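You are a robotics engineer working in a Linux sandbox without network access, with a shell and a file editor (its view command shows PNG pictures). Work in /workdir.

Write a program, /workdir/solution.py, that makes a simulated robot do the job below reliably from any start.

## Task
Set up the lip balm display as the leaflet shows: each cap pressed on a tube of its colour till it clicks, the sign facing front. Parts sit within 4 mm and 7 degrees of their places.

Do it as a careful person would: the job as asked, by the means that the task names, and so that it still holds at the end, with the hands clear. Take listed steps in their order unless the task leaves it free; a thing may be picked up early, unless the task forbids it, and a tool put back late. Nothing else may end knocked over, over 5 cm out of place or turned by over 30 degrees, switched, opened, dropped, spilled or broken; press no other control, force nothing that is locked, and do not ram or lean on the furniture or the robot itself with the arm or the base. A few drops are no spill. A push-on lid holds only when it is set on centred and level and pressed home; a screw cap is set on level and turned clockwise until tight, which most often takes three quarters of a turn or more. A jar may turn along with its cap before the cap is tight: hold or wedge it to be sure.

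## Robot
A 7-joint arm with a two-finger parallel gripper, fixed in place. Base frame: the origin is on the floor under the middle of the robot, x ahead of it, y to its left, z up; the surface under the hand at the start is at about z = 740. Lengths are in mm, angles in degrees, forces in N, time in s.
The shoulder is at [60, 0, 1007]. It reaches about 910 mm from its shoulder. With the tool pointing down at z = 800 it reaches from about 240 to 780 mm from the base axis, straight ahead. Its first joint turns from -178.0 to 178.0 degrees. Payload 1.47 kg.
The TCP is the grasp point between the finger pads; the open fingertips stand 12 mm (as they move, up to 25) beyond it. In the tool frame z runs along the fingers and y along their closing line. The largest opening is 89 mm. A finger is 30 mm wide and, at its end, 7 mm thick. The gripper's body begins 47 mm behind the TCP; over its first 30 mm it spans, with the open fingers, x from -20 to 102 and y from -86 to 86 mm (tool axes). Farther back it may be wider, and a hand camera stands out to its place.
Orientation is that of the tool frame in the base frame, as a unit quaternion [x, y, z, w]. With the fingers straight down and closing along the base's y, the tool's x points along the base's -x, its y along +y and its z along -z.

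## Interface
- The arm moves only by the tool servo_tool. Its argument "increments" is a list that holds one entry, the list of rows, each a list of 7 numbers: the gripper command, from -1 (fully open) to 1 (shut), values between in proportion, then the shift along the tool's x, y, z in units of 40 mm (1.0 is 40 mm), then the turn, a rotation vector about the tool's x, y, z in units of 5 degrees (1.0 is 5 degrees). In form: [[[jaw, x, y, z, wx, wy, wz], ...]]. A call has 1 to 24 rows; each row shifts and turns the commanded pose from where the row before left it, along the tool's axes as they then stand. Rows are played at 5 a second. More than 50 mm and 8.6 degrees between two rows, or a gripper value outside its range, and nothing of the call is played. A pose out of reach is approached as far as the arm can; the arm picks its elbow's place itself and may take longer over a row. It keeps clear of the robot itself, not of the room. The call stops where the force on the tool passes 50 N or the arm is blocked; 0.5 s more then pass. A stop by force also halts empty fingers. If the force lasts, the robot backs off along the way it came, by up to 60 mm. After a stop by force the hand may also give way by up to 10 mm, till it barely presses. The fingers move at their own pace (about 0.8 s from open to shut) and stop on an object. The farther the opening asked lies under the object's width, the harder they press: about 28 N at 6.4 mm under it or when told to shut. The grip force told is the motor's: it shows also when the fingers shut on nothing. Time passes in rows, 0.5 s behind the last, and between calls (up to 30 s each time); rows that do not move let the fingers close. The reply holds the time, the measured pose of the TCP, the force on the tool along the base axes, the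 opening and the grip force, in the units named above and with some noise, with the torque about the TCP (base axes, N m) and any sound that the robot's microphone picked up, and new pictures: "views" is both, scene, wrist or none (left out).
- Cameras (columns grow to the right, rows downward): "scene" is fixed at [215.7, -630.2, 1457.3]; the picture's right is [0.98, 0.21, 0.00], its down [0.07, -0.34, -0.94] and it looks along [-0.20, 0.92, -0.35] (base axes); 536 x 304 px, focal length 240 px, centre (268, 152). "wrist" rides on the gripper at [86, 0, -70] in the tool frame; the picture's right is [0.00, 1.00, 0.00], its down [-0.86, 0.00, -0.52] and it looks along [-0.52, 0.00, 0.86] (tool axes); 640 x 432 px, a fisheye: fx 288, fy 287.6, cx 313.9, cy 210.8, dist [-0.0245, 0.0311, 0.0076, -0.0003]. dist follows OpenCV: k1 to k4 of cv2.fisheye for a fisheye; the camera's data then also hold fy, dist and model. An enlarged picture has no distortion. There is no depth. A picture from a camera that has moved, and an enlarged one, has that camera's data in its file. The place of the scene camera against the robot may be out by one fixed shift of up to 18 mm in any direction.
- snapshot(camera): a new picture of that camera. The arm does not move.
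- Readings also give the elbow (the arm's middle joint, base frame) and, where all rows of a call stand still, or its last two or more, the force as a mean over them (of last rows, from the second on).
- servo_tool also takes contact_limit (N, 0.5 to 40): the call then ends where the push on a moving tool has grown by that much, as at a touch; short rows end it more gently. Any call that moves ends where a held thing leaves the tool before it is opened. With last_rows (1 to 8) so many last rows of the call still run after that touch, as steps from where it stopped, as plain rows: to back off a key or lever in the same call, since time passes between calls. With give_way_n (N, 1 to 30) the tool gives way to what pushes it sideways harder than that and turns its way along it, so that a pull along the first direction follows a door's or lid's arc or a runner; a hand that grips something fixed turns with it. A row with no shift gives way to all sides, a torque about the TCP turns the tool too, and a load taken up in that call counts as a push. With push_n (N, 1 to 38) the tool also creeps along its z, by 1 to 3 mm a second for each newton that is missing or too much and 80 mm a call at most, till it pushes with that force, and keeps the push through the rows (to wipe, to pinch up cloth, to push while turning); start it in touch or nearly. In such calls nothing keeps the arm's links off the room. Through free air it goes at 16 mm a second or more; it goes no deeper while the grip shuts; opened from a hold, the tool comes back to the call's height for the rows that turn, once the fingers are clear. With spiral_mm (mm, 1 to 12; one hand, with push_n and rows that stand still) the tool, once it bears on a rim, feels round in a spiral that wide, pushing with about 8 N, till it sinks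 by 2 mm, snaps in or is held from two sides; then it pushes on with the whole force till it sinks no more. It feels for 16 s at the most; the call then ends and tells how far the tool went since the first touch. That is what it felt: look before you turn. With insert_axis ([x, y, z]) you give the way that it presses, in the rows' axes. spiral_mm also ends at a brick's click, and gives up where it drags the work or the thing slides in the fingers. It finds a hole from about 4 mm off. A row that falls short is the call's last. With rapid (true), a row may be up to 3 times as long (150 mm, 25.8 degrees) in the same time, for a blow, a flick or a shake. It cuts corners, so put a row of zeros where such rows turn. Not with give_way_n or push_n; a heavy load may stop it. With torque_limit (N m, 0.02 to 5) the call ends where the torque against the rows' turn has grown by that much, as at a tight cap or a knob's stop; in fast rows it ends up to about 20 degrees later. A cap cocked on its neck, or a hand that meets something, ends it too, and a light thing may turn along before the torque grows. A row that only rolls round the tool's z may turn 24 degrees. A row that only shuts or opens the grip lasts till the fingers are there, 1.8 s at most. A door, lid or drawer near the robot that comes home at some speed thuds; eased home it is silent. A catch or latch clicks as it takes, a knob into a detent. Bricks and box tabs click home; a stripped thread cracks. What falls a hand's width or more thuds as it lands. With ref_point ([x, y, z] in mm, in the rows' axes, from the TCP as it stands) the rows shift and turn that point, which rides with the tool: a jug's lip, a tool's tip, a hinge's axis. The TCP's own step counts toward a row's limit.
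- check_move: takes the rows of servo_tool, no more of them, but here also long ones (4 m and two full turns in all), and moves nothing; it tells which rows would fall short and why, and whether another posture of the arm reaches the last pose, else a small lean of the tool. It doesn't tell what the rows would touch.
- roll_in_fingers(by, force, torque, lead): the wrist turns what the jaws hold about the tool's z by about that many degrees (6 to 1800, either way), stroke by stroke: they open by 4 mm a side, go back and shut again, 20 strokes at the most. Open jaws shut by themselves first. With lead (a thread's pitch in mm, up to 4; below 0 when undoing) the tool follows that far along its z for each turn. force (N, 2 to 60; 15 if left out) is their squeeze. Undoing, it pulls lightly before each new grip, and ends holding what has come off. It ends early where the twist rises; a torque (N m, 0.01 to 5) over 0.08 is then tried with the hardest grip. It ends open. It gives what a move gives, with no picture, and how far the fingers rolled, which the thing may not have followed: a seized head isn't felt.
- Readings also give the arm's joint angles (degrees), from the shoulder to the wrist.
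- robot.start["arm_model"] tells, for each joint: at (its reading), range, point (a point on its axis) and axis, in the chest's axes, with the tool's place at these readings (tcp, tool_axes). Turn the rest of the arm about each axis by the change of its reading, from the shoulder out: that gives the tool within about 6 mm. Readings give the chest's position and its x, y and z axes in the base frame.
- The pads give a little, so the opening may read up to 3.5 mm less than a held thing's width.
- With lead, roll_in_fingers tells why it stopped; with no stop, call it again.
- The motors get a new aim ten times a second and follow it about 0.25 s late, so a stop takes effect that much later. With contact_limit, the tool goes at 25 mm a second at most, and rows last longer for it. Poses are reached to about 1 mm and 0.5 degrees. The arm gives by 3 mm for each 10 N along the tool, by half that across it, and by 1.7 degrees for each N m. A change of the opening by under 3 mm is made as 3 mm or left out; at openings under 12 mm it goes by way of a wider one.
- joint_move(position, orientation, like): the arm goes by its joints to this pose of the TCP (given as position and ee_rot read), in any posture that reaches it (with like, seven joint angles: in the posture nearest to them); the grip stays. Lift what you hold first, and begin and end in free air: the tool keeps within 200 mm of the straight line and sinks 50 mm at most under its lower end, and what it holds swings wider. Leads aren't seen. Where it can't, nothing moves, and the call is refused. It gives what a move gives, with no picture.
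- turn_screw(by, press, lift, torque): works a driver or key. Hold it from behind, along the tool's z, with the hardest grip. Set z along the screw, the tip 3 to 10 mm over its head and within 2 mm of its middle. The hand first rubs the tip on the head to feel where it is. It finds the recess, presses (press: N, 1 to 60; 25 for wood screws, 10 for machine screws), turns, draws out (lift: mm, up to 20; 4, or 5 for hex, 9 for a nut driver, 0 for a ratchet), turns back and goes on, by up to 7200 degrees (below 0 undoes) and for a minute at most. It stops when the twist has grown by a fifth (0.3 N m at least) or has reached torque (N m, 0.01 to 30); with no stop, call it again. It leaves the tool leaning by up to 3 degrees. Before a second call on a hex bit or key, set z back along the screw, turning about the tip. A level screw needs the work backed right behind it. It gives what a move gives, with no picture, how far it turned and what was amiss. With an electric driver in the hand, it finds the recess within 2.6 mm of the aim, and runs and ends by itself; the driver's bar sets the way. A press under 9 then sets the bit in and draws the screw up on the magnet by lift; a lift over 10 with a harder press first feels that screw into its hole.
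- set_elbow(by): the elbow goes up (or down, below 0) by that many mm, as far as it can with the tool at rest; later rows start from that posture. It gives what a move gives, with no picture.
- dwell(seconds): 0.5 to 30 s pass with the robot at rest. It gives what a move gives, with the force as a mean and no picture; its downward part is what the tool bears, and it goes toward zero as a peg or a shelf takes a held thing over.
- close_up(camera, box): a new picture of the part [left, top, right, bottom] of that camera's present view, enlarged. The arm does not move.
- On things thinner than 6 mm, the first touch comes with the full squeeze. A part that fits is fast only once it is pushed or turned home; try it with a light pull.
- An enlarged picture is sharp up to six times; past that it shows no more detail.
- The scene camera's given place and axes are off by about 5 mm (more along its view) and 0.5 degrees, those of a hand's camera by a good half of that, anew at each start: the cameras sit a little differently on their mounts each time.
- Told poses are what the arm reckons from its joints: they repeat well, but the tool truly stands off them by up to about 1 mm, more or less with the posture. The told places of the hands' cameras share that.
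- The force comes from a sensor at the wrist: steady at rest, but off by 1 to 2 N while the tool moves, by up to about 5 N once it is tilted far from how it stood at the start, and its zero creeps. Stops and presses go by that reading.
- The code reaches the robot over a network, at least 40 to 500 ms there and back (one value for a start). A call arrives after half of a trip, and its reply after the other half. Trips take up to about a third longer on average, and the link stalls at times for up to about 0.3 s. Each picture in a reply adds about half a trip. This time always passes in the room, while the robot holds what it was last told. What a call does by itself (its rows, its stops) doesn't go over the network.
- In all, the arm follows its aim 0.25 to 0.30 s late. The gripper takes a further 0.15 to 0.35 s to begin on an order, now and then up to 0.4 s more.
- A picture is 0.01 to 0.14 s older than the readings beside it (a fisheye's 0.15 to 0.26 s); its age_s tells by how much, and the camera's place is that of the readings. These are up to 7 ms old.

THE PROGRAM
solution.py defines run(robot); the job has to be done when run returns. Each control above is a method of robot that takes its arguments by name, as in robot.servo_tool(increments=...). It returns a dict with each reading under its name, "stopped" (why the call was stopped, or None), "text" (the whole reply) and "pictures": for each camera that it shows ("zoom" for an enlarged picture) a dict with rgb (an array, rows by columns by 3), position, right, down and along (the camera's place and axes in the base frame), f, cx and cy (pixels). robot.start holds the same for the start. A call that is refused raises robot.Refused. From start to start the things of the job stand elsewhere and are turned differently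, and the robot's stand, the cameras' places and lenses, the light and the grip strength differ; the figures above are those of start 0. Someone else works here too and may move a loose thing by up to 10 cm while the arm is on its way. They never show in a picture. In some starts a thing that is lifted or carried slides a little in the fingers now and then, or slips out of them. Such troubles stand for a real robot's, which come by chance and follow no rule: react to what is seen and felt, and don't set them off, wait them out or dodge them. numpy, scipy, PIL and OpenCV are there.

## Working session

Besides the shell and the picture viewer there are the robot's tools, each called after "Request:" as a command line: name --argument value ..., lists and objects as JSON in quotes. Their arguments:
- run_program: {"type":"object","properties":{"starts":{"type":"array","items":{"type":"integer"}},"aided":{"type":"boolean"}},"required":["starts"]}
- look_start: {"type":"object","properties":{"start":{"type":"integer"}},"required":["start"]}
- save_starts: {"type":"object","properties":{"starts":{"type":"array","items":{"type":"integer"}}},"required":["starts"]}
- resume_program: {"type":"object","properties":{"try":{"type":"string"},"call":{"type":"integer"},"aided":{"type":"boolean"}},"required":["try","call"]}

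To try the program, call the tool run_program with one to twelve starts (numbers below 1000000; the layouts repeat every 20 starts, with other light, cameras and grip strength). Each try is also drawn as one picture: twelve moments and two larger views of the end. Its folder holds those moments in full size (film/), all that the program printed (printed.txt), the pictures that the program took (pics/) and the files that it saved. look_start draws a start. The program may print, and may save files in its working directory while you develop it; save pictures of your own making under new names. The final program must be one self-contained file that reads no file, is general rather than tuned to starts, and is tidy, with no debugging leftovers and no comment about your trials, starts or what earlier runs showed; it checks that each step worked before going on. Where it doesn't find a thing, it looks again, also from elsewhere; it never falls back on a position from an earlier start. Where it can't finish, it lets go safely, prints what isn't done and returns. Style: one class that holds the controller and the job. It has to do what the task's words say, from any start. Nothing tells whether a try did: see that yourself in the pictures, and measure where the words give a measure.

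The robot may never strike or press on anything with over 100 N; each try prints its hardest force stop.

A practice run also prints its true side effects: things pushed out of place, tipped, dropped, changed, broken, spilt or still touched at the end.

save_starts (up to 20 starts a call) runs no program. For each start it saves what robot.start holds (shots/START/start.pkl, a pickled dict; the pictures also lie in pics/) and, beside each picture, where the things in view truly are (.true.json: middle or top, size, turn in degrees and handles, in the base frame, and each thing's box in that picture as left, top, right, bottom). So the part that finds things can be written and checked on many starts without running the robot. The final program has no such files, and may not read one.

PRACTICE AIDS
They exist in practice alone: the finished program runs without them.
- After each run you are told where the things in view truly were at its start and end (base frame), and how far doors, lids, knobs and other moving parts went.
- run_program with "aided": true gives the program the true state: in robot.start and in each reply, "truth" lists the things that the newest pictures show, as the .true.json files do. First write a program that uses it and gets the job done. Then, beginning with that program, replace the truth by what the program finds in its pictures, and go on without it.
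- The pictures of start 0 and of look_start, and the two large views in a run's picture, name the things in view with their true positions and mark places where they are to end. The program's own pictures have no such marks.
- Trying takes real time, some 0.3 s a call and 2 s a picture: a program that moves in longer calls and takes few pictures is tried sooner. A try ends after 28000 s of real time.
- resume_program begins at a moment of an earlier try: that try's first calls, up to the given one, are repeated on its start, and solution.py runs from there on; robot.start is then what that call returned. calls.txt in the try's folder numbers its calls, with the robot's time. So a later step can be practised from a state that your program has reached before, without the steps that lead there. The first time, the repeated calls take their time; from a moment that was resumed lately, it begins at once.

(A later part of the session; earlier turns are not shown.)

```bash
cd /workdir && cat src/10_head.py src/20_shapes.py
```

```text
"""Sets up the lip balm display in the order of its leaflet.

Parts are found by fitting their outlines to close-ups of the wrist camera, whose mount is first
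calibrated on the stand. Each part is measured again in the fingers, in the same picture as the
place that it goes to, and is then set in by touch.

Poses are 4 x 4 matrices, lengths mm, angles degrees. A part's frame lies in the middle of its foot
with z along its height. Stand, rack and sign face their -y; a post's slot opens to its +x.
"""
from functools import lru_cache, partial
from types import SimpleNamespace

import cv2
import numpy as np
from scipy.ndimage import distance_transform_edt
from scipy.optimize import least_squares
from scipy.spatial.transform import Rotation

# The kit
TABLE = 740.0
COLUMNS = {"mint": -45.0, "rose": 0.0, "honey": 45.0}   # the stand's x, as the leaflet shows
ROWS = {"back": (1.8, 52.0), "front": (-45.3, 30.0)}    # the stand's y, and the step's height
STEP_Y = -23.0
TUBE_HOLE, TUBE_DEPTH = 8.7, 20.0
POST_X, POST_Y, POST_HOLE, POST_DEPTH = 68.1, 49.9, 7.35, 30.0
SHOULDER_OF_TUBE = 49.0
SLOT_DEPTH = 47.0
RACK_SLOT, RACK_HOLE = (0.0, 18.0, 68.0, 2.2), (30.0, -16.0, 8.5, 8.5)   # (x, y, half sizes)
LOGO = (-34.4, -1.5, 35.0)   # on the sign
SIZE = {"stand": (176.0, 140.0, 52.0), "tube": (15.3, 15.3, 62.5), "cap": (16.1, 16.1, 18.0),
        "post": (14.0, 14.0, 125.0), "sign": (132.0, 3.0, 70.0),
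        "block": (144.0, 90.0, 20.0), "board": (144.0, 90.0, 8.0), "rack": (150.0, 68.0, 18.0),
        "empty rack": (150.0, 68.0, 18.0)}
HOLDERS = {"tube": "block", "cap": "board", "post": "rack", "sign": "rack"}
HOLDER_COLOURS = {"block": "blue", "board": "wood", "rack": "wood"}
RESTS = {"tube": ("blue", 5, 16), "cap": ("wood", 8, 0),   # in its holder: (its colour, foot's height, hidden)
         "post": ("wood", 4, 16), "sign": ("wood", 6, 13)}
GROUNDS = [("table", 0, 0), ("wood", 8, 0), ("blue", 20, 0), ("wood", 18, 0), ("brown", 30, 0), ("brown", 52, 0)]
SINKS = {"tube": TUBE_DEPTH, "cap": SIZE["tube"][2] - SHOULDER_OF_TUBE, "post": POST_DEPTH, "sign": SLOT_DEPTH}
PATCHES = {"tube": (None, 5, 45, 24), "cap": (None, 5, 45, 24),   # (colour, least and most size, radius)
           "post": ("wood", 18, 150, 80), "sign": ("green", 22, 110, 60)}
FAINTEST_HOLLOW = {"cap": 0.2, "post": 0.1}   # the contrast of a mouth or a slot
SLOPES = (-63, -48, -34, -17, 17, 34, 48, 63)   # at which a fallen part is looked for, leaning on something
KIT_RADIUS = 500.0   # round the stand
TURNS = {"tube": 15, "cap": 15, "post": 90, "sign": 180}   # steps of yaw at which it can be gripped
GRIPS = {"tube": (45, 15), "cap": (11, 19.5), "post": (108, 13), "sign": (59, 13)}   # (its z, the tool's z)
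ASIDES = {"tube": (0, -8, 8, -11, 11), "cap": (0, -8, 8, -11, 11),   # of the fingers, from the part's axis
          "post": (0, -8, 8), "sign": (0, -20, 20)}
RIGHTING_GRIPS = {   # of a lying part: (the hand's yaw from its z, the hand's pitch, its z at the fingertips)
    "tube": ((0, -25, 34), (0, -40, 34), (180, 62, 32), (180, 48, 34)), "cap": ((0, -10, 17.5), (180, 62, 1)),
    "post": ((0, -25, 95), (0, -40, 95), (180, 62, 90), (180, 45, 90), (180, 25, 95))}
WIDTHS = {"tube": 15.2, "cap": 17.1, "post": 14.1, "sign": 2.8}   # as the jaws read them

# The robot
SHOULDER = np.array([60.0, 0.0, 1007.0])
ARM_LENGTH, ARM_FOLDED = 642.0, 128.0   # shoulder to wrist
WRIST_BEHIND, WRIST_ASIDE = 246.8, 76.0   # from the TCP
UPPER_ARM, FOREARM, FOREARM_DROOP = 297.5, 351.0, 12.7
WRIST_ROLL = 140.0
PLAIN_JOINTS = (-18.0, 0.0, 114.0, 0.0, 84.0, 0.0)   # but for the first: elbow up, fingers down, camera outward
FLIPPED_JOINTS = (10.0, 0.0, 110.0, 0.0, -45.0, 0.0)   # likewise, with the wrist bent upward
HIGH = 1090.0   # of the TCP, over the leaflet
FINGERTIP, FINGER_HALF = 25.0, 15.5   # beyond the TCP at small openings; half a finger's width
FULL_OPENING, OPEN = 89.0, 25.0
GIVE = 0.6   # mm per N, of arm and fingers
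STATIONS = ((0, 330, 30), (-15, 420, 45), (22, 300, 14), (-22, 330, 30),   # of the hand, to look round:
            (-15, 300, 14), (20, 400, 45), (50, 330, 28), (-50, 330, 28))  # (azimuth, radius, pitch)
ATTEMPTS = 8
UP = np.array([0.0, 0.0, 1.0])


# ---------------------------------------------------------------- poses

def wrap(angle):
    return (angle + 180.0) % 360.0 - 180.0


def heading(vector):
    return np.degrees(np.arctan2(vector[1], vector[0]))


def along(angle):
    return np.array([np.cos(np.radians(angle)), np.sin(np.radians(angle)), 0.0])


def unit(vector):
    return vector / np.maximum(np.linalg.norm(vector, axis=-1, keepdims=True), 1e-9)


def pose(shift=(0, 0, 0), turn=(0, 0, 0)):
    """A pose from a shift and a rotation vector."""
    matrix = np.eye(4)
    matrix[:3, :3] = Rotation.from_rotvec(np.radians(turn)).as_matrix()
    matrix[:3, 3] = shift
    return matrix


def upright(point, yaw=0.0):
    return pose(point, (0, 0, yaw))


def hand_pose(point, yaw, pitch=0.0):
    """Fingers down, the camera's side toward yaw; pitch raises that side."""
    return upright(point, yaw) @ pose(turn=(180, 0, 0)) @ pose(turn=(0, pitch, 0))


def hand_yaw(hand):
    return heading(hand[:3, 1]) + 90.0


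def inverse(matrix):
    return np.linalg.inv(matrix)


def apply(matrix, points):
    return np.asarray(points, float) @ matrix[:3, :3].T + matrix[:3, 3]


def shifted(matrix, shift):
    return pose(shift) @ matrix


def raised(matrix, height):
    return shifted(matrix, height * UP)


def backed(hand, height):
    """Raised by that height, on a way square to the fingers' closing line."""
    way = UP - hand[2, 1] * hand[:3, 1]
    return shifted(hand, way * height / way[2])


def swung(matrix, point, turn):
    """Turned about that point by a rotation vector of the base frame."""
    return pose(point, turn) @ shifted(matrix, -np.asarray(point))


def turn_of(matrix):
    return np.degrees(Rotation.from_matrix(matrix[:3, :3]).as_rotvec())


def lean_of(matrix):
    return np.degrees(np.arccos(np.clip(matrix[2, 2], -1, 1)))


def gap(a, b):
    """The level distance between two poses."""
    return np.linalg.norm(a[:2, 3] - b[:2, 3])


def grid(*axes):
    return np.stack(np.meshgrid(*axes, indexing="ij"), -1).reshape(-1, len(axes))


def span(half, step):
    count = int(np.ceil(half / step))
    return np.arange(-count, count + 1) * step


# ---------------------------------------------------------------- shapes of the parts

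def new_part(kind, colour=None, place=None, sunk=0):
    """sunk is how much of its foot is hidden in a hole, quality how well it fitted the picture,
    at_home whether it was found in its holder."""
    return SimpleNamespace(kind=kind, colour=colour, pose=place, sunk=sunk, quality=0.0, at_home=False)


def ring(centre, radius, count):
    """Points, tangents and outward normals of a level circle."""
    out = np.array([along(a) for a in np.arange(count) * 360.0 / count])
    return np.asarray(centre) + radius * out, np.cross(UP, out), out


def segment(a, b, count):
    a, b = np.asarray(a, float), np.asarray(b, float)
    return a + np.outer((np.arange(count) + 0.5) / count, b - a), np.tile(unit(b - a), (count, 1))


def polyline(corners, spacing):
    return [segment(a, b, max(3, int(np.linalg.norm(np.subtract(a, b)) / spacing)))
            for a, b in zip(corners, corners[1:])]


def rectangle(x, y, wide, deep, z, spacing):
    return polyline(np.array([(-1, -1, 0), (1, -1, 0), (1, 1, 0), (-1, 1, 0), (-1, -1, 0)]) * (wide, deep, 0) + (x, y, z), spacing)


def round_edges(rings, sides, eye):
    """Visible edges of a turned part; rings are (radius, z, faces), faces being 'side',
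    'top' (all round, seen from above), 'foot' (from below) or 'far' (the half turned away)."""
    edges = []
    for radius, z, faces in rings:
        points, tangents, out = ring((0, 0, z), radius, 36)
        near = ((eye - points) * out).sum(1) > 0
        seen = (("side" in faces) & near | ("far" in faces and eye[2] > z) & ~near
                | ("top" in faces and eye[2] > z) | ("foot" in faces and eye[2] < z))
        edges.append((points[seen], tangents[seen]))
    distance = np.hypot(*eye[:2])
    for radius, low, high, count in sides:
        if distance > radius and distance > 0.1 * abs(eye[2]):
            for side in (-1, 1):
                foot = radius * along(heading(eye) + side * np.degrees(np.arccos(radius / distance)))
                edges.append(segment(foot + low * UP, foot + high * UP, count))
    return edges


def box_edges(low, high, eye, counts):
    """Visible edges of a box, with counts points on those along x, y and z."""
    limits, edges = np.array([low, high], float), []
    for axis in range(3):
        others = [(axis + 1) % 3, (axis + 2) % 3]
        for sides in ((0, 0), (0, 1), (1, 0), (1, 1)):
            ends = limits.copy()
            ends[:, others] = limits[sides, others]
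            if ((eye - ends[0])[others] * (2 * np.array(sides) - 1) > 0).any():
                edges.append(segment(ends[0], ends[1], counts[axis]))
    return edges


def stand_edges(eye):
    edges = [ring((x, y, z), TUBE_HOLE, 20)[:2] for x in COLUMNS.values() for y, z in ROWS.values()]
    (wide, deep, top), low = np.array(SIZE["stand"]) / (2, 2, 1), ROWS["front"][1]
    for side in (-1, 1):
        edges += rectangle(side * POST_X, POST_Y, POST_HOLE, POST_HOLE, top, 2.4)
        if side * eye[0] < wide:
            edges += polyline([(side * wide, STEP_Y, top), (side * wide, deep, top)], 5)
            edges += polyline([(side * wide, -deep, low), (side * wide, -45, low)], 5)
    if eye[1] < deep:
        edges += polyline([(-wide, deep, top), (wide, deep, top)], 5)
    if eye[1] > -deep:
        edges += polyline([(-wide, -deep, low), (wide, -deep, low)], 5)
    return edges


def post_edges(eye):
    half, top, lip, back = 6.82, SIZE["post"][2] - 0.2, 2.2, 1.0
    edges = [(points, tangents) for points, tangents in box_edges((-half, -half, 0), (half, half, top), eye, (10, 10, 14))
             if points[0, 2] < top or eye[2] <= top]
    if eye[2] > top:
        corners = [(back, lip), (half, lip), (half, half), (-half, half)]
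        corners += [(x, -y) for x, y in corners[::-1]] + corners[:1]
        edges += polyline([(x, y, top) for x, y in corners], 1.3)
    if eye[0] > half:
        edges += [segment((half, y, top - SLOT_DEPTH), (half, y, top), 8) for y in (-lip, lip)]
    return edges


def outline(kind, eye):
    """Points and tangents of the edges that show from eye, all in the part's frame."""
    wide, deep, top = np.array(SIZE[kind]) / (2, 2, 1)
    if kind == "tube":
        edges = round_edges([(7.4, 0.3, "side foot"), (wide, 8.5, "side"), (6.75, SHOULDER_OF_TUBE, "side"),
                             (6.0, top, "top")], [(wide, 9, 47, 14), (6.75, 52, 61, 5)], eye)
    elif kind == "cap":
        edges = round_edges([(wide, 0, "side foot"), (wide - 0.1, top - 0.7, "far" if eye[2] > top else "side")],
                            [(wide, 1, top - 2, 8)], eye)
    elif kind == "post":
        edges = post_edges(eye)
    elif kind == "sign":
        edges = box_edges((-wide, -deep, 0), (wide, deep, top), eye, (24, 5, 14) if abs(eye[1]) > 30 else (12, 14, 5))
    elif kind == "stand":
        edges = stand_edges(eye)
    elif kind == "empty rack":
        edges = [edge for shape in ((0, 0, wide, deep), RACK_SLOT, RACK_HOLE, (-RACK_HOLE[0], *RACK_HOLE[1:]))
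                 for edge in rectangle(*shape, top, 5)]
    else:
        edges = box_edges((-wide, -deep, 0), (wide, deep, top), eye, (16, 12, 2))
    return np.vstack([e[0] for e in edges]), np.vstack([e[1] for e in edges])


def skin(kind, colour, eye):
    """The colour of the part's faces that show from eye, and points on them, in its frame."""
    wide, deep, top = np.array(SIZE[kind]) / (2, 2, 1)
    if kind == "stand":
        columns = [-82, -58, -22, 22, 58, 82]
        return "brown", np.vstack([grid(columns, [-12, 25, 63], [top]), grid(columns, [-58], [ROWS["front"][1]])])
    if kind in (*HOLDER_COLOURS, "empty rack"):
        return colour, grid(np.linspace(8 - wide, wide - 8, 7), np.linspace(6 - deep, deep - 6, 3), [top])
    if kind == "sign" and abs(eye[1]) > 30:
        return "green" if eye[1] < 0 else "wood", grid(span(55, 22), [0], [20, 40, 62])
    if kind == "sign":
        return "wood", grid(span(55, 11), [0], [top])
    flank = np.array([0.85 * wide * along(heading(eye) + a) for a in (-50, -15, 15, 50)])
    if kind == "post":
        return "wood", np.vstack([flank + z * UP for z in (30, 50, 70, 90, 110)])
    faces = [ring((0, 0, top), 0.55 * wide, 8)[0]] if eye[2] > top else []
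    if np.hypot(*eye[:2]) > 0.35 * abs(eye[2] - top) or not faces:
        faces += [flank + z * UP for z in ((24, 34, 44) if kind == "tube" else (4, 9, 14))]
    return colour, np.vstack(faces)


def fingertip(opening):
    return FINGERTIP - 13.0 * (opening / FULL_OPENING) ** 3


def finger_boxes(opening):
    """The boxes (low, high) of the fingers and their links in the tool frame."""
    half, reach, boxes = opening / 2, fingertip(opening), []
    for x, inner, outer, near, far in ((15.5, 0.0, 7.5, -45, 0), (11, 7, 14, -50, -18), (18, 0, 28, -72, -40)):
        boxes += [((-x, half + inner, reach + near), (x, half + outer, reach + far)),
                  ((-x, -half - outer, reach + near), (x, -half - inner, reach + far))]
    return boxes + [((-40, -56, -150), (40, 56, -47))]


def box_of(part, place=None):
    """The part's box: (pose, low, high)."""
    wide, deep, top = np.array(SIZE[part.kind]) / (2, 2, 1)
    return part.pose if place is None else place, np.array([-wide, -deep, 0]), np.array([wide, deep, top])


def corners_of(box):
    return apply(box[0], grid(*zip(box[1], box[2])))


def distance(points, box):
    local = apply(inverse(box[0]), points)
    return np.linalg.norm(local - np.clip(local, box[1], box[2]), axis=-1)


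def behind(points, boxes, eye):
    """Which points the boxes hide from the eye."""
    blocked = np.zeros(len(points), bool)
    for place, low, high in boxes:
        start = apply(inverse(place), eye)
        rays = (apply(inverse(place), points) - start)[:, None]
        crossings = (np.array([low, high]) - start) / np.where(abs(rays) < 1e-9, 1e-9, rays)
        enters, leaves = crossings.min(1).max(1), crossings.max(1).min(1)
        blocked |= (enters < leaves) & (enters < 0.97) & (leaves > 0)
    return blocked


def levels_at(points, boxes):
    """How high over the table these upright boxes reach at the points, or right beside them."""
    flat = points * (1, 1, 0) + (TABLE + 1) * UP
    return np.max([(distance(flat, box) < 5) * box[2][2] for box in boxes], 0)


def middle_of(part, place=None):
    return apply(part.pose if place is None else place, (0, 0, SIZE[part.kind][2] / 2))


def standing(part):
    return lean_of(part.pose) < 20


def lying(part):
    return 20 <= lean_of(part.pose) < 160


def laid(kind, slope=0.0):
    """From a level frame on the ground under a lying part's middle, x along the part, to the part's frame."""
    wide, _, top = SIZE[kind]
    height = (wide * np.cos(np.radians(slope)) + top * abs(np.sin(np.radians(slope)))) / 2
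    return pose((0, 0, height), (0, 90 - slope, 0)) @ pose((0, 0, -top / 2))


def end_for_end(part):
    return part.pose @ pose((0, 0, SIZE[part.kind][2]), (0, 180, 0) if part.kind == "sign" else (180, 0, 0))


def on_edge(roll):
    """From a level frame under the standing sign to its own frame, with the sign rolled in its plane."""
    wide, _, top = SIZE["sign"]
    return pose((0, 0, (wide if roll % 180 else top) / 2), (0, roll, 0)) @ pose((0, 0, -top / 2))


def foot_of(part, place=None):
    """The point under the part's middle, level with its lowest corner."""
    return np.array([*middle_of(part, place)[:2], corners_of(box_of(part, place))[:, 2].min()])


def axis_of(part, place=None):
    """Points along the part's axis, from its foot to its top."""
    return apply(part.pose if place is None else place, grid([0], [0], np.linspace(0, SIZE[part.kind][2], 12)))


def ground_under(part):
    """The point under the part's middle, at the level on which it rests."""
    sunk = SIZE[part.kind][0] / 2 * np.sin(np.radians(lean_of(part.pose))) * lying(part)
    return np.array([*middle_of(part)[:2], axis_of(part)[:, 2].min() - sunk])
```

```bash
cd /workdir && cat src/30_vision.py
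```

```text
# ---------------------------------------------------------------- pictures

def table_colour(rgb):
    """The colour of the bare table, which serves as white."""
    pixels = rgb[::3, ::3].reshape(-1, 3) + 1.0
    tint = np.log(pixels[:, ::2] / pixels[:, 1:2])
    white, limit = np.array([0.05, -0.08]), 0.2
    for _ in range(4):
        grey = (np.linalg.norm(tint - white, axis=1) < limit) & (pixels[:, 1] > np.median(pixels[:, 1]))
        if grey.sum() < 50:
            return np.full(3, pixels[:, 1].mean())
        white, limit = np.median(tint[grey], 0), 0.08
    return np.median(pixels[grey], 0)


def make_view(picture, mount, white, hand, opening, boxes):
    """A picture with its camera's pose put right by mount, and the boxes of what may block its view."""
    left, _, right = np.linalg.svd(np.array([picture["right"], picture["down"], picture["along"]]).T)
    told = pose(picture["position"])
    told[:3, :3] = left @ right
    return SimpleNamespace(
        told=told, camera=told @ mount, hand=hand, cache={}, boxes=boxes,
        fingers=[(hand, low, high) for low, high in finger_boxes(opening)],
        focal=np.array([picture["f"], picture.get("fy", picture["f"])]),
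        centre=np.array([picture["cx"], picture["cy"]]), fisheye=picture.get("dist"),
        rgb=picture["rgb"], image=(picture["rgb"] / white).astype(np.float32))


def project(view, points, camera=None):
    camera = view.camera if camera is None else camera
    local = (np.asarray(points, float) - camera[:3, 3]) @ camera[:3, :3]
    if view.fisheye is None:
        return local[..., :2] / np.maximum(local[..., 2:], 1.0) * view.focal + view.centre
    angle = np.arctan2(np.linalg.norm(local[..., :2], axis=-1, keepdims=True), local[..., 2:])
    bent = angle * (1 + sum(k * np.minimum(angle, 1.4) ** (2 * i + 2) for i, k in enumerate(view.fisheye)))
    return unit(local[..., :2]) * bent * view.focal + view.centre


def pixels_per_mm(view, point):
    return view.focal[0] / np.linalg.norm(np.asarray(point) - view.camera[:3, 3])


def sample(image, pixels, outside=0.0):
    """The image at an array of pixels (..., 2)."""
    flat = pixels.reshape(-1, 2).astype(np.float32)
    rows = np.resize(flat, (len(flat) // 1024 + 1, 1024, 2))
    values = cv2.remap(image, rows, None, cv2.INTER_LINEAR, borderValue=(outside,) * 4)
    return values.reshape(-1, *image.shape[2:])[:len(flat)].reshape(*pixels.shape[:-1], *image.shape[2:])


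def inside(view, points):
    pixels = project(view, points)
    return ((pixels > 4) & (pixels < np.array(view.image.shape[1::-1]) - 5)).all(1)


def hidden(view, points, middle):
    """Which points lie outside the picture, or behind the hand or a thing other than that at middle."""
    boxes = view.fingers + [box for box in view.boxes if distance(middle, box) > 4]
    return ~inside(view, points) | behind(points, boxes, view.camera[:3, 3])


def colour_map(view, colour):
    """1 where the picture has that colour."""
    if "hsv" not in view.cache:
        view.cache["hsv"] = cv2.split(cv2.cvtColor(cv2.GaussianBlur(view.image, (0, 0), 0.8), cv2.COLOR_RGB2HSV))
    if colour not in view.cache:
        hue, strength, value = view.cache["hsv"]

        def tint(low, high, least, most=1.0):
            return (hue > low) & (hue < high) & (strength > least) & (strength <= most) & (value > 0.1)
        masks = {"mint": lambda: tint(112, 172, 0.13), "rose": lambda: tint(305, 356, 0.12),
                 "honey": lambda: tint(37, 62, 0.53) | tint(42, 62, 0.3),
                 "wood": lambda: tint(29, 50, 0.24, 0.6), "brown": lambda: tint(12, 31, 0.33),
                 "blue": lambda: tint(190, 240, 0.2), "green": lambda: tint(80, 172, 0.12),
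                 "table": lambda: (strength < 0.14) & (value > 0.3), "lit": lambda: (strength < 0.14) & (value > 0.68)}
        view.cache[colour] = masks[colour]().astype(np.float32)
    return view.cache[colour]


def edge_map(view, blur):
    """How strongly an edge runs through each pixel, as (cos, sin) of twice its normal's angle."""
    blur = max(0.7, round(blur * 2) / 2)
    if blur not in view.cache:
        smooth = cv2.GaussianBlur(view.image, (0, 0), 0.6 * blur)
        scale = 0.3 * blur / (smooth.mean(2, keepdims=True) + 0.2)
        gx, gy = cv2.Sobel(smooth, -1, 1, 0) * scale, cv2.Sobel(smooth, -1, 0, 1) * scale
        tensor = cv2.GaussianBlur(np.dstack([(gx * gx - gy * gy).sum(2), (2 * gx * gy).sum(2),
                                             (gx * gx + gy * gy).sum(2)]), (0, 0), 0.6 * blur)
        size = np.sqrt(tensor[..., 2:])
        view.cache[blur] = np.ascontiguousarray(tensor[..., :2] / (size + 1e-4) / (size + 0.15))
    return view.cache[blur]


def seen_edges(view, part, place):
    """The part's outline at that place: its points in its own frame and in the base frame, and
    their normals in the picture."""
    local, tangents = outline(part.kind, apply(inverse(place), view.camera[:3, 3]))
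    keep = apply(place, local)[:, 2] > foot_of(part, place)[2] + part.sunk - 0.01
    local, tangents = local[keep], tangents[keep]
    points = apply(place, local)
    run = unit(project(view, apply(place, local + 0.2 * tangents)) - project(view, points))
    return local, points, run[:, ::-1] * (1, -1)


def colour_share(view, part, place, shifts):
    """How much of the part's skin shows its colour, for each shift of the place."""
    colour, points = skin(part.kind, part.colour, apply(inverse(place), view.camera[:3, 3]))
    points = apply(place, points)
    visible = ~hidden(view, points, middle_of(part, place))
    if abs(shifts).max() < 12 and visible.sum() > 2:
        points = points[visible]
    return sample(colour_map(view, colour), project(view, points + shifts[:, None])).mean(1)


def scan(view, part, places, shifts, step, count):
    """The count best (score, pose) among all shifts of the places, well apart from one another."""
    found = []
    for place in places:
        middle = shifts.mean(0)
        place, moves = shifted(place, middle), shifts - middle
        colours = colour_share(view, part, place, moves)
        likely = np.argsort(-colours)[:2500]
        likely = likely[colours[likely] > 0.3]
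        if not len(likely):
            continue
        _, points, normals = seen_edges(view, part, place)
        thin = slice(None, None, max(1, len(points) // 100))
        if count == 1:
            thin = ~hidden(view, points, middle_of(part, place))
        doubled = np.stack([normals[:, 0] ** 2 - normals[:, 1] ** 2, 2 * normals.prod(1)], 1)[thin]
        edges = edge_map(view, 0.6 * step * pixels_per_mm(view, points.mean(0)))
        fits = (sample(edges, project(view, points[thin] + moves[likely, None])) * doubled).sum(2).mean(1)
        scores = fits + 0.3 * colours[likely]
        for _ in range(count):
            best = scores.argmax()
            if scores[best] > 0:
                found.append((scores[best], shifted(place, moves[likely[best]])))
            scores[np.linalg.norm(moves[likely] - moves[likely[best]], axis=1) < 3 * step] = 0
    return sorted(found, key=lambda item: -item[0])[:count]


def match_edges(view, part, place, reach):
    """For the outline's visible points: the nearest clear edge within reach (mm) in the picture."""
    local, points, normals = seen_edges(view, part, place)
    visible = ~hidden(view, points, middle_of(part, place))
    local, points, normals = local[visible], points[visible], normals[visible]
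    scale = pixels_per_mm(view, apply(place, local.mean(0)) if len(local) else place[:3, 3])
    reach = max(reach * scale, 1.5)
    steps = span(reach + 2, 0.5)
    pixels = project(view, points)
    across = normals[:, None, None] * steps[:, None, None]
    beside = (normals[:, ::-1] * (1, -1))[:, None, None] * span(1.5, 0.75)[:, None]
    profile = sample(view.image, pixels[:, None, None] + across + beside, np.nan).mean(2)
    rise = np.linalg.norm(profile[:, 4:] - profile[:, :-4], axis=2)
    rise = np.nan_to_num(rise / (profile.mean(2).mean(1, keepdims=True) + 0.2))
    before, here, after = rise[:, :-2], rise[:, 1:-1], rise[:, 2:]
    offsets = steps[3:-3] + 0.25 * (before - after) / np.minimum(before - 2 * here + after, -1e-9)
    peaks = (here >= before) & (here > after) & (here > 0.045)
    merit = np.where(peaks, np.minimum(here, 0.5) ** 0.7 * np.exp(-np.where(peaks, offsets / reach, 0) ** 2), 0)
    best = (np.arange(len(local)), merit.argmax(1))
    found = peaks[best]
    offset = np.where(found, offsets[best], np.inf)
    return SimpleNamespace(local=local[found], normals=normals[found], weight=np.minimum(here[best][found] / 0.2, 1),
                           pixels=pixels[found] + normals[found] * offset[found, None], scale=scale,
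                           share=(abs(offset) < max(0.9, 0.3 * scale)).sum() / max(len(local), 28))


def edge_errors(view, matches, place, camera=None):
    """How far (mm) the outline lies from the edges that were matched."""
    apart = project(view, apply(place, matches.local), camera) - matches.pixels
    return (apart * matches.normals).sum(1) / matches.scale


def refine(view, part, place, play, frame=None, reaches=(2.0, 1.2, 0.7, 0.5)):
    """Fits the pose to the picture's edges. play tells how far it may shift along and turn about
    the axes of frame (by default, level axes at its own origin). Returns pose and quality."""
    frame = pose(place[:3, 3]) if frame is None else frame
    within, play, change = inverse(frame) @ place, np.asarray(play, float), np.zeros(6)

    def placed(by):
        return frame @ pose(*np.split(by * play, 2)) @ within
    for reach in reaches:
        matches = match_edges(view, part, placed(change), reach)
        if len(matches.local) < 8:
            return place, 0.0
        for _ in range(3):
            errors = edge_errors(view, matches, placed(change))
            slopes = np.stack([(edge_errors(view, matches, placed(change + 1e-3 * axis)) - errors) / 1e-3
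                               for axis in np.eye(6)], 1)
            weights = matches.weight / (1 + (errors / max(0.3 * reach, 0.4 / matches.scale)) ** 2) / 0.3 ** 2
            change -= np.linalg.solve(slopes.T * weights @ slopes + np.eye(6), slopes.T * weights @ errors + change)
    place = placed(change)
    matches = match_edges(view, part, place, reaches[-1])
    colour = colour_share(view, part, place, np.zeros((1, 3)))[0]
    return place, matches.share * min(1.0, 0.4 + colour)


def locate(view, part, places, shifts, step, play, frame=None, count=3):
    """The best (pose, quality) of the part among all shifts of the places."""
    fits = [refine(view, part, place, play, frame, (1.2 * step, 0.7 * step, 0.7, 0.5))
            for _, place in scan(view, part, places, shifts, step, count)]
    return max(fits, key=lambda fit: fit[1], default=(places[0], 0.0))


def straight_edges(view):
    """The longest straight edges of an enlarged picture, as the normals of their planes through the eye."""
    found = [cv2.createLineSegmentDetector().detect(channel)[0] for channel in cv2.split(view.rgb)]
    ends = np.vstack([np.zeros((0, 1, 4))] + [some for some in found if some is not None]).reshape(-1, 2, 2)
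    ends = ends[np.argsort(-np.linalg.norm(ends[:, 0] - ends[:, 1], axis=1))]
    rays = unit(np.dstack([(ends - view.centre) / view.focal, np.ones(ends.shape[:2])])) @ view.camera[:3, :3].T
    normals = np.zeros((0, 3))
    for pair in rays:
        if len(normals) < 50 and (abs(normals @ pair.T).max(1) > 2 / view.focal[0]).all():
            normals = np.vstack([normals, unit(np.cross(*pair))])
    return normals


def sheets(view):
    """The poses, low over the table, in which four straight edges of the picture would frame the sign."""
    (wide, deep, top), edges, eye = SIZE["sign"], straight_edges(view), view.camera[:3, 3]
    pairs = edges[np.argwhere(np.triu((abs(edges @ edges.T) > 0.72) & (abs(edges @ edges.T) < 0.998)))]
    runs = unit(np.cross(pairs[:, 0], pairs[:, 1]))
    long, short = np.nonzero(abs(runs @ runs.T) < 0.1)
    normals = unit(np.cross(runs[long], runs[short]))
    rays = np.cross(pairs[long, :, None], pairs[short, None]).reshape(-1, 4, 3)
    corners = rays / (rays @ normals[:, :, None] + 1e-12)
    length, height = [np.linalg.norm(corners[:, other] - corners[:, 0], axis=1) for other in (1, 2)]
    corners *= (np.sign(corners[:, 0] @ view.camera[:3, 2]) * (wide + top) / (length + height))[:, None, None]
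    levels = eye[2] + corners[..., 2] - TABLE
    for index in np.flatnonzero((abs(length * top / (height * wide) - 1) < 0.08) & (levels.min(1) > -12) & (levels.min(1) < 115)):
        middle, run = corners[index].mean(0), runs[long[index]]
        away = normals[index] * np.sign(normals[index] @ middle)
        place = pose(eye + middle + deep / 2 * away)
        place[:3, :3] = np.transpose([run, away, np.cross(run, away)])
        if sample(colour_map(view, "green"), project(view, apply(place, grid(span(55, 11), [0], span(28, 7))))).mean() < 0.2:
            place = place @ upright((0, 0, 0), 180)
        yield place @ pose((0, 0, -top / 2))


def fallen_sign(view):
    """The sign where it fits the picture best, whatever its pose."""
    sign = new_part("sign")
    likely = sorted((place for place in sheets(view) if colour_share(view, sign, place, np.zeros((1, 3)))[0] > 0.5),
                    key=lambda place: -match_edges(view, sign, place, 1.5).weight.sum())[:6]
    fits = [refine(view, sign, place, (6, 6, 6, 4, 4, 4), pose(middle_of(sign, place)), (3, 2, 1, 0.7, 0.5)) for place in likely]
    sign.pose, sign.quality = max((fit for fit in fits if fit[1] > 0.78 and foot_of(sign, fit[0])[2] > TABLE - 7),
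                                  key=lambda fit: fit[1], default=(None, 0.0))
    return sign


def refit_sign(view, sign, radius):
    """The sign within radius of its known pose; in the rack, it may have tipped in the slot."""
    found, hinge = new_part("sign", sunk=sign.sunk), np.cross(UP, sign.pose[:3, 1])
    places = [swung(sign.pose, foot_of(sign), lean * hinge) for lean in span(radius / 3 * bool(sign.sunk), 2)]
    play = (3, 3, 0.01, 1.5, 1.5, 3) if sign.sunk else np.full(6, radius / 6)
    found.pose, found.quality = locate(view, found, places, grid(span(radius, 1.5), span(radius, 1.5), [0]), 1.5, play,
                                       pose(foot_of(sign) if sign.sunk else middle_of(sign)))
    return found


def calibrate(views, stand):
    """The camera's true pose in its told frame, and the stand's pose, from views on all sides."""
    matches = []
    for view in views:
        place, quality = locate(view, stand, [stand.pose @ upright((0, 0, 0), a) for a in span(3, 1.5)],
                                grid(span(22, 2), span(22, 2), span(12, 6)), 2, (5, 5, 5, 0.5, 0.5, 3), count=2)
        if quality > 0.5:
            matches.append((view, match_edges(view, stand, place, 0.5), place))
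    if len(matches) < 3 or max(gap(m[2], matches[0][2]) for m in matches) > 32:
        return None

    def unpack(x):
        return pose(x[:3], x[3:6]), stand.pose @ upright((x[6], x[7], 0), x[8])

    def errors(x):
        mount, place = unpack(x)
        return np.concatenate([edge_errors(view, found, place, view.told @ mount) for view, found, _ in matches]
                              + [x[:6] * (0.2, 0.2, 0.2, 2, 2, 2)])
    result = least_squares(errors, np.zeros(9), loss="soft_l1", f_scale=0.5)
    return unpack(result.x) if np.median(abs(result.fun)) < 0.5 else None


def on_level(view, pixel, level):
    """The point at that height which shows at a pixel of the fisheye's picture."""
    offset = (np.asarray(pixel) - view.centre) / view.focal
    angle = bent = np.linalg.norm(offset)
    for _ in range(5):
        angle = bent / (1 + sum(k * angle ** (2 * i + 2) for i, k in enumerate(view.fisheye)))
    ray = view.camera[:3, :3] @ np.append(unit(offset) * np.sin(angle), np.cos(angle))
    return view.camera[:3, 3] + ray * (level - view.camera[2, 3]) / min(ray[2], -0.05)


def blobs(view, colour, least, most):
    """The patches of that colour within the arm's reach and of a size (mm) between least and most,
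    as points a little over the table."""
    _, _, stats, middles = cv2.connectedComponentsWithStats(colour_map(view, colour).astype(np.uint8))
    spots = [(on_level(view, middle, TABLE + 30), np.sqrt(stat[4])) for stat, middle in zip(stats[1:], middles[1:])
             if stat[4] > 8]
    return [spot for spot, size in spots
            if least < size / pixels_per_mm(view, spot) < most and 150 < np.linalg.norm((spot - SHOULDER)[:2]) < 840]


def ground_share(view, colour, point, *radii):
    """How much of the level rings round the point shows that colour."""
    points = np.vstack([ring(point, radius, 24)[0] for radius in radii])
    return sample(colour_map(view, colour), project(view, points)).mean()


def covers_neck(view, cap):
    """Whether the cap's colour shows where a bare tube has its white neck."""
    facing = heading(apply(inverse(cap.pose), view.camera[:3, 3]))
    band = [0.42 * SIZE["cap"][0] * along(facing + turn) + z * UP for turn, z in grid((-50, -15, 15, 50), (8, 10, 12))]
    return sample(colour_map(view, cap.colour), project(view, apply(cap.pose, band))).mean() > 0.72


def hollowness(view, part, place):
    """How sharply a cap's mouth or a post's slot stands out from its border where that pose would have it;
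    an end that is out of sight gets the benefit of the doubt."""
    if part.kind == "cap":
        probes = [(place, -UP, [ring((0, 0, z), radius, 24)[0] for radius in (5.3, 7.3)]) for z in span(1.5 * lying(part), 1.5)]
    else:
        top = SIZE["post"][2]
        probes = [(place @ upright((0, 0, 0), roll), face, [line + (0, y, 0) for y in (0, -4.2, 4.2)])
                  for roll in range(0, 360, 90)
                  for face, line in ((UP, grid(range(2, 7), [0], [top])), (along(0), grid([7], [0], top - np.arange(4, 41, 6))))]
    contrasts = []
    for frame, face, lines in probes:
        points = apply(frame, lines)
        facing = unit(view.camera[:3, 3] - points[0].mean(0)) @ frame[:3, :3] @ face
        inner, *border = sample(view.image, project(view, points))
        steps = np.linalg.norm(inner - np.clip(inner, np.min(border, 0), np.max(border, 0)), axis=1)
        if facing > 0.15 and hidden(view, points[0], middle_of(part)).mean() < 0.5:
            contrasts.append(np.percentile(steps / np.linalg.norm(border[0] + 0.02, axis=1), 30))
        elif face[2]:
            contrasts.append(FAINTEST_HOLLOW[part.kind])
    return max(contrasts)


def logo_contrast(view, sign, place):
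    """How much greener the sign is round the leaf of its logo than on it, where that pose would have it."""
    leaf, ground = [apply(place @ pose(LOGO, (90, 0, 0)), ring((0, 0, 0), radius, 24)[0]) for radius in (2.5, 15)]
    return np.subtract(*sample(colour_map(view, "green"), project(view, np.array([ground, leaf]))).mean(1))


def right_way_round(view, part):
    """Above 0 where the picture shows the part's ends as its pose has them, below 0 where swapped."""
    mark = logo_contrast if part.kind == "sign" else hollowness
    return mark(view, part, part.pose) - mark(view, part, end_for_end(part))
```

```bash
cd /workdir && cat src/40_plan.py
```

```text
# ---------------------------------------------------------------- reach, clearance and grips

def azimuth(place):
    return heading(place[:3, 3] - SHOULDER)


def wrist_roll(hand):
    return wrap(azimuth(hand) - hand_yaw(hand))


def stretch(hand):
    """The distance from shoulder to wrist that this pose asks for."""
    x, y, z = (hand[:3, 3] - SHOULDER) @ hand[:3, :3]
    return np.hypot(z - WRIST_BEHIND, np.hypot(x, y) - WRIST_ASIDE)


def wrist_bend(hand):
    """How far the hand points under the forearm's line, as a sine; the wrist flips where this turns negative."""
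    wrist = apply(hand, (0, 0, -WRIST_BEHIND)) - SHOULDER
    out, up = np.hypot(*wrist[:2]) - WRIST_ASIDE, wrist[2]
    reach = np.hypot(out, up)
    fold = np.arccos(np.clip((FOREARM ** 2 + reach ** 2 - UPPER_ARM ** 2) / (2 * FOREARM * reach), -1, 1))
    slope = np.arctan2(up, out) - fold - np.radians(FOREARM_DROOP)
    return hand[:3, 2] @ (np.sin(slope) * along(heading(wrist)) - np.cos(slope) * UP)


def flipped(hand):
    return wrist_bend(hand) < -0.2


def arm_pose(model, joints):
    """The hand's pose at these joint angles."""
    hand = pose(model["tcp"])
    hand[:3, :3] = np.transpose(model["tool_axes"])
    for joint, at, axis, point in reversed(list(zip(joints, model["at"], model["axis"], model["point"]))):
        hand = pose(point, (joint - at) * np.array(axis)) @ shifted(hand, -np.array(point))
    return raised(hand, SHOULDER[2])


def within_reach(hand):
    for _ in range(5):
        hand = shifted(hand, (np.clip(stretch(hand), ARM_FOLDED, ARM_LENGTH) - stretch(hand)) * along(azimuth(hand)))
    return hand


@lru_cache
def hand_points(opening=OPEN):
    """Points all through the tapering fingers and between them, the gripper's body, the camera's bracket and the wrist."""
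    fingers = [(x, side * (opening / 2 + share * np.interp(up, (0, 18, 34, 40), (7.5, 14, 17, 28))), fingertip(opening) - up)
               for x, side, share, up in grid(span(FINGER_HALF, FINGER_HALF / 2), (-1, 0, 1), (0, 0.5, 1), range(0, 73, 4))]
    body = [grid(np.linspace(back, 104, 12), np.linspace(-66, 66, 12), depths)
            for back, depths in ((-22, (-47, -62)), (-48, (-77, -100, -130, -160)))]
    return np.vstack([fingers, *body, grid(span(55, 11), span(55, 11), range(-310, -160, 30))])


def lowest(hand):
    return apply(hand, hand_points())[:, 2].min()


def strain(hand, boxes, opening=OPEN, may_flip=False):
    """How awkward a pose of the hand is among these obstacles; infinite if it can't be taken."""
    length, bend = stretch(hand), wrist_bend(hand)
    if not ARM_FOLDED < length < ARM_LENGTH or flipped(hand) and not may_flip or abs(wrist_roll(hand)) > WRIST_ROLL:
        return np.inf
    points = apply(hand, hand_points(opening))
    if points[:, 2].min() < TABLE + 1:
        return np.inf
    clear = min([distance(points, box).min() for box in boxes if distance(hand[:3, 3], box) < 210 + 130 * may_flip], default=99)
    if clear < 1:
        return np.inf
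    return ((wrist_roll(hand) / 130) ** 2 + (max(14 - clear, 0) / 4) ** 2 + (180 - lean_of(hand)) / 20
            + max(length + 12 - ARM_LENGTH, 0) / 8 + max(ARM_FOLDED + 60 - length, 0) / 30 + 15 * max(0.15 - bend, 0))


def headroom(points, box, margin):
    """How far the points must rise to pass over the box with that margin."""
    heights = corners_of(box)[:, 2]
    near = distance(points * (1, 1, 0) + heights.mean() * UP, box) < margin
    return heights.max() + margin - points[near, 2].min(initial=np.inf)


def make_grip(part, hand, hold, cost=0.0):
    """hold is the part's pose in the tool frame, cost how awkward the grip is in itself."""
    endwise = min(abs(hold[1, 2]), 1.0) * lying(part)
    width = endwise * SIZE[part.kind][2] + np.sqrt(1 - endwise ** 2) * WIDTHS[part.kind]
    opening = max(width + 8, OPEN + 13 * (part.kind == "sign"))
    return SimpleNamespace(hand=hand, hold=hold, cost=cost, width=width, opening=opening, may_flip=astray(part))


def low_grip(part, point, yaw, pitch, width=0.0, cost=0.0):
    """The grip with the fingertips just over that point."""
    tips = point + (2.5 + FINGER_HALF * abs(np.sin(np.radians(pitch)))) * UP
    hand = hand_pose(tips, yaw, pitch) @ pose((0, 0, -fingertip(width)))
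    return make_grip(part, hand, inverse(hand) @ part.pose, cost)


def lying_grips(part):
    """Grips that can stand the part up, and others, by its flanks or its ends, that can only move it."""
    axis, (wide, _, length) = heading(part.pose[:3, 2]), SIZE[part.kind]

    def under(at):
        return apply(part.pose, (0, 0, at)) - wide / 2 * UP
    ways = [low_grip(part, under(at), axis + turn, pitch) for turn, pitch, at in RIGHTING_GRIPS[part.kind]]
    for yaw in (axis, axis + 180):
        for at in np.linspace(5, length - 5, 2 + int(length / 30)):
            ways += [low_grip(part, under(at) + ahead * along(yaw), yaw, pitch, cost=1)
                     for pitch, ahead in ((0, 0), (0, -11), (0, 11), (20, 10), (40, 12))]
        if length < FULL_OPENING - 8 and abs(lean_of(part.pose) - 90) < 8:
            for turn, aside, lift in grid(range(15, 180, 15) if part.kind == "cap" else (75, 90, 105), (0, -9, 9, -12, 12), (0, 6.5)):
                ways.append(low_grip(part, under(length / 2) + aside * along(yaw + turn) + lift * UP, yaw + turn, 0, length,
                                     2 + abs(aside) / 6 + lift + 8 * (turn != 90)))
    return ways


def stray_sign_grips(sign):
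    """Grips by the sign's faces, over any of its edges, and by its long edges, to stand it on a short one."""
    (wide, deep, top), ways = SIZE["sign"], []
    for roll, yaw, pitch, aside in grid(range(0, 360, 90), (0, 180), (0, -25, 25, -32, 32), span(0.3, 0.15)):
        length, height = (top, wide) if roll % 180 else (wide, top)
        grip = hand_pose((aside * length, 0, height - 21), yaw, pitch) @ pose((0, 0, -FINGERTIP))
        ways.append((inverse(on_edge(roll)) @ grip, 5 * abs(aside)))
    for face, yaw, pitch, aside in grid((90, -90), (0, 180), (-25, -30), span(45, 15)):
        tips = (aside, 0, 0.7 - deep / 2 - FINGER_HALF * np.sin(np.radians(pitch)))
        grip = hand_pose(tips, yaw, pitch) @ pose((0, 0, -fingertip(top)))
        ways.append((pose((0, 0, top / 2), (face, 0, 0)) @ grip, 6 + abs(aside) / 20))
    body = hand_points()[hand_points()[:, 2] < -40]
    return [make_grip(sign, hand, inverse(grip), cost) for grip, cost in ways
            if (hand := sign.pose @ grip)[2, 2] < -0.3 and abs(hand[2, 1]) < 0.75
            and distance(apply(hand, body), box_of(sign)).min() > 6]


def astray(part):
    """Whether it is the sign, and not found upright in the rack."""
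    return part.kind == "sign" and not (part.at_home and standing(part))


def sides_to_read(sign):
    """The headings from which the sign is best seen: its printed side, unless that looks down."""
    front = -sign.pose[:3, 1]
    return range(0, 360, 120) if abs(front[2]) > 0.85 else [heading(front if front[2] > -0.3 else -front)]


def edgewise(part, grip):
    return part.kind == "sign" and abs(grip.hold[1, 2]) > 0.5


def grips(part):
    """The ways to take the part."""
    if astray(part):
        return stray_sign_grips(part)
    if lying(part):
        return lying_grips(part)
    (height, depth), is_sign, is_cap = GRIPS[part.kind], part.kind == "sign", part.kind == "cap"
    place = upright(part.pose[:3, 3] if standing(part) else ground_under(part), heading(part.pose[:3, 0]))
    if part.kind == "tube":
        place = part.pose
    yaws, upper_end = np.arange(0, 360, TURNS[part.kind]), apply(place, (0, 0, SIZE[part.kind][2] - 18))
    ways = [low_grip(part, upper_end + 8 * along(yaw), yaw, -10) for yaw in yaws + heading(place[:3, 0]) if not standing(part)]
    for yaw, pitch, aside, lean, higher in grid(yaws, (0, 12, 24), ASIDES[part.kind], span(3.5 * is_sign, 3.5),
                                                (0, 4.5) if is_cap else [0]):
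        back = FINGER_HALF * np.tan(np.radians(pitch)) * is_cap
        grip = hand_pose((0, 0, height + higher), yaw, pitch) @ pose((aside, 0, -depth - back))
        hand = place @ pose(turn=(lean, 0, 0)) @ grip
        hold = inverse(grip) if standing(part) else inverse(hand) @ part.pose
        ways.append(make_grip(part, hand, hold, (aside / (90 if is_sign else 3.6)) ** 2 + 2 * higher))
    return ways


def all_turns(kind, place):
    """The poses that count as this place."""
    return [place @ upright((0, 0, 0), a) for a in (range(0, 360, 15) if kind in ("tube", "cap") else [0])]


def slot_places(rack, rolls):
    """The sign's poses in the rack's slot, rolled in its plane by these angles."""
    return [rack @ upright((*RACK_SLOT[:2], RESTS["sign"][1]), yaw) @ on_edge(roll) for yaw in (0, 180) for roll in rolls]


def righted_places(part, hold, spot):
    """The poses in which the part, held so, can be left to stand at this spot of the table. To keep the hand
    off the table, some are left tilted and tip the rest of the way: a lying cap onto its foot, a part
    that was on its head onto its side."""
    pitch = np.degrees(np.arctan2(hold[0, 2], -hold[2, 2]))
    if part.kind == "cap" and -30 < pitch < 82 or 160 < pitch < 175:
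        pitch = np.clip(pitch, -12, 64)
    if abs(hold[1, 2]) > 0.2 or abs(pitch) > 70:
        return []
    places = [hand_pose((0, 0, 0), yaw, pitch) @ hold for yaw in azimuth(pose(spot)) + span(120, 20)]
    rims = np.vstack([ring((0, 0, z), SIZE[part.kind][0] / 2, 12)[0] for z in (0, SIZE[part.kind][2])])
    return [shifted(place, spot - (*middle_of(part, place)[:2], apply(place, rims)[:, 2].min())) for place in places]


def moved_places(part, hold, spot):
    """The poses at this spot of the table in which the part rests as it did; if lying, across the arm's reach."""
    rest = inverse(upright(ground_under(part), heading(part.pose[:3, 2 * lying(part)]))) @ part.pose
    turns = (-110, -90, -70, 70, 90, 110) if lying(part) else range(0, 360, 45)
    return [upright(spot, azimuth(pose(spot)) + turn) @ rest for turn in turns]
```

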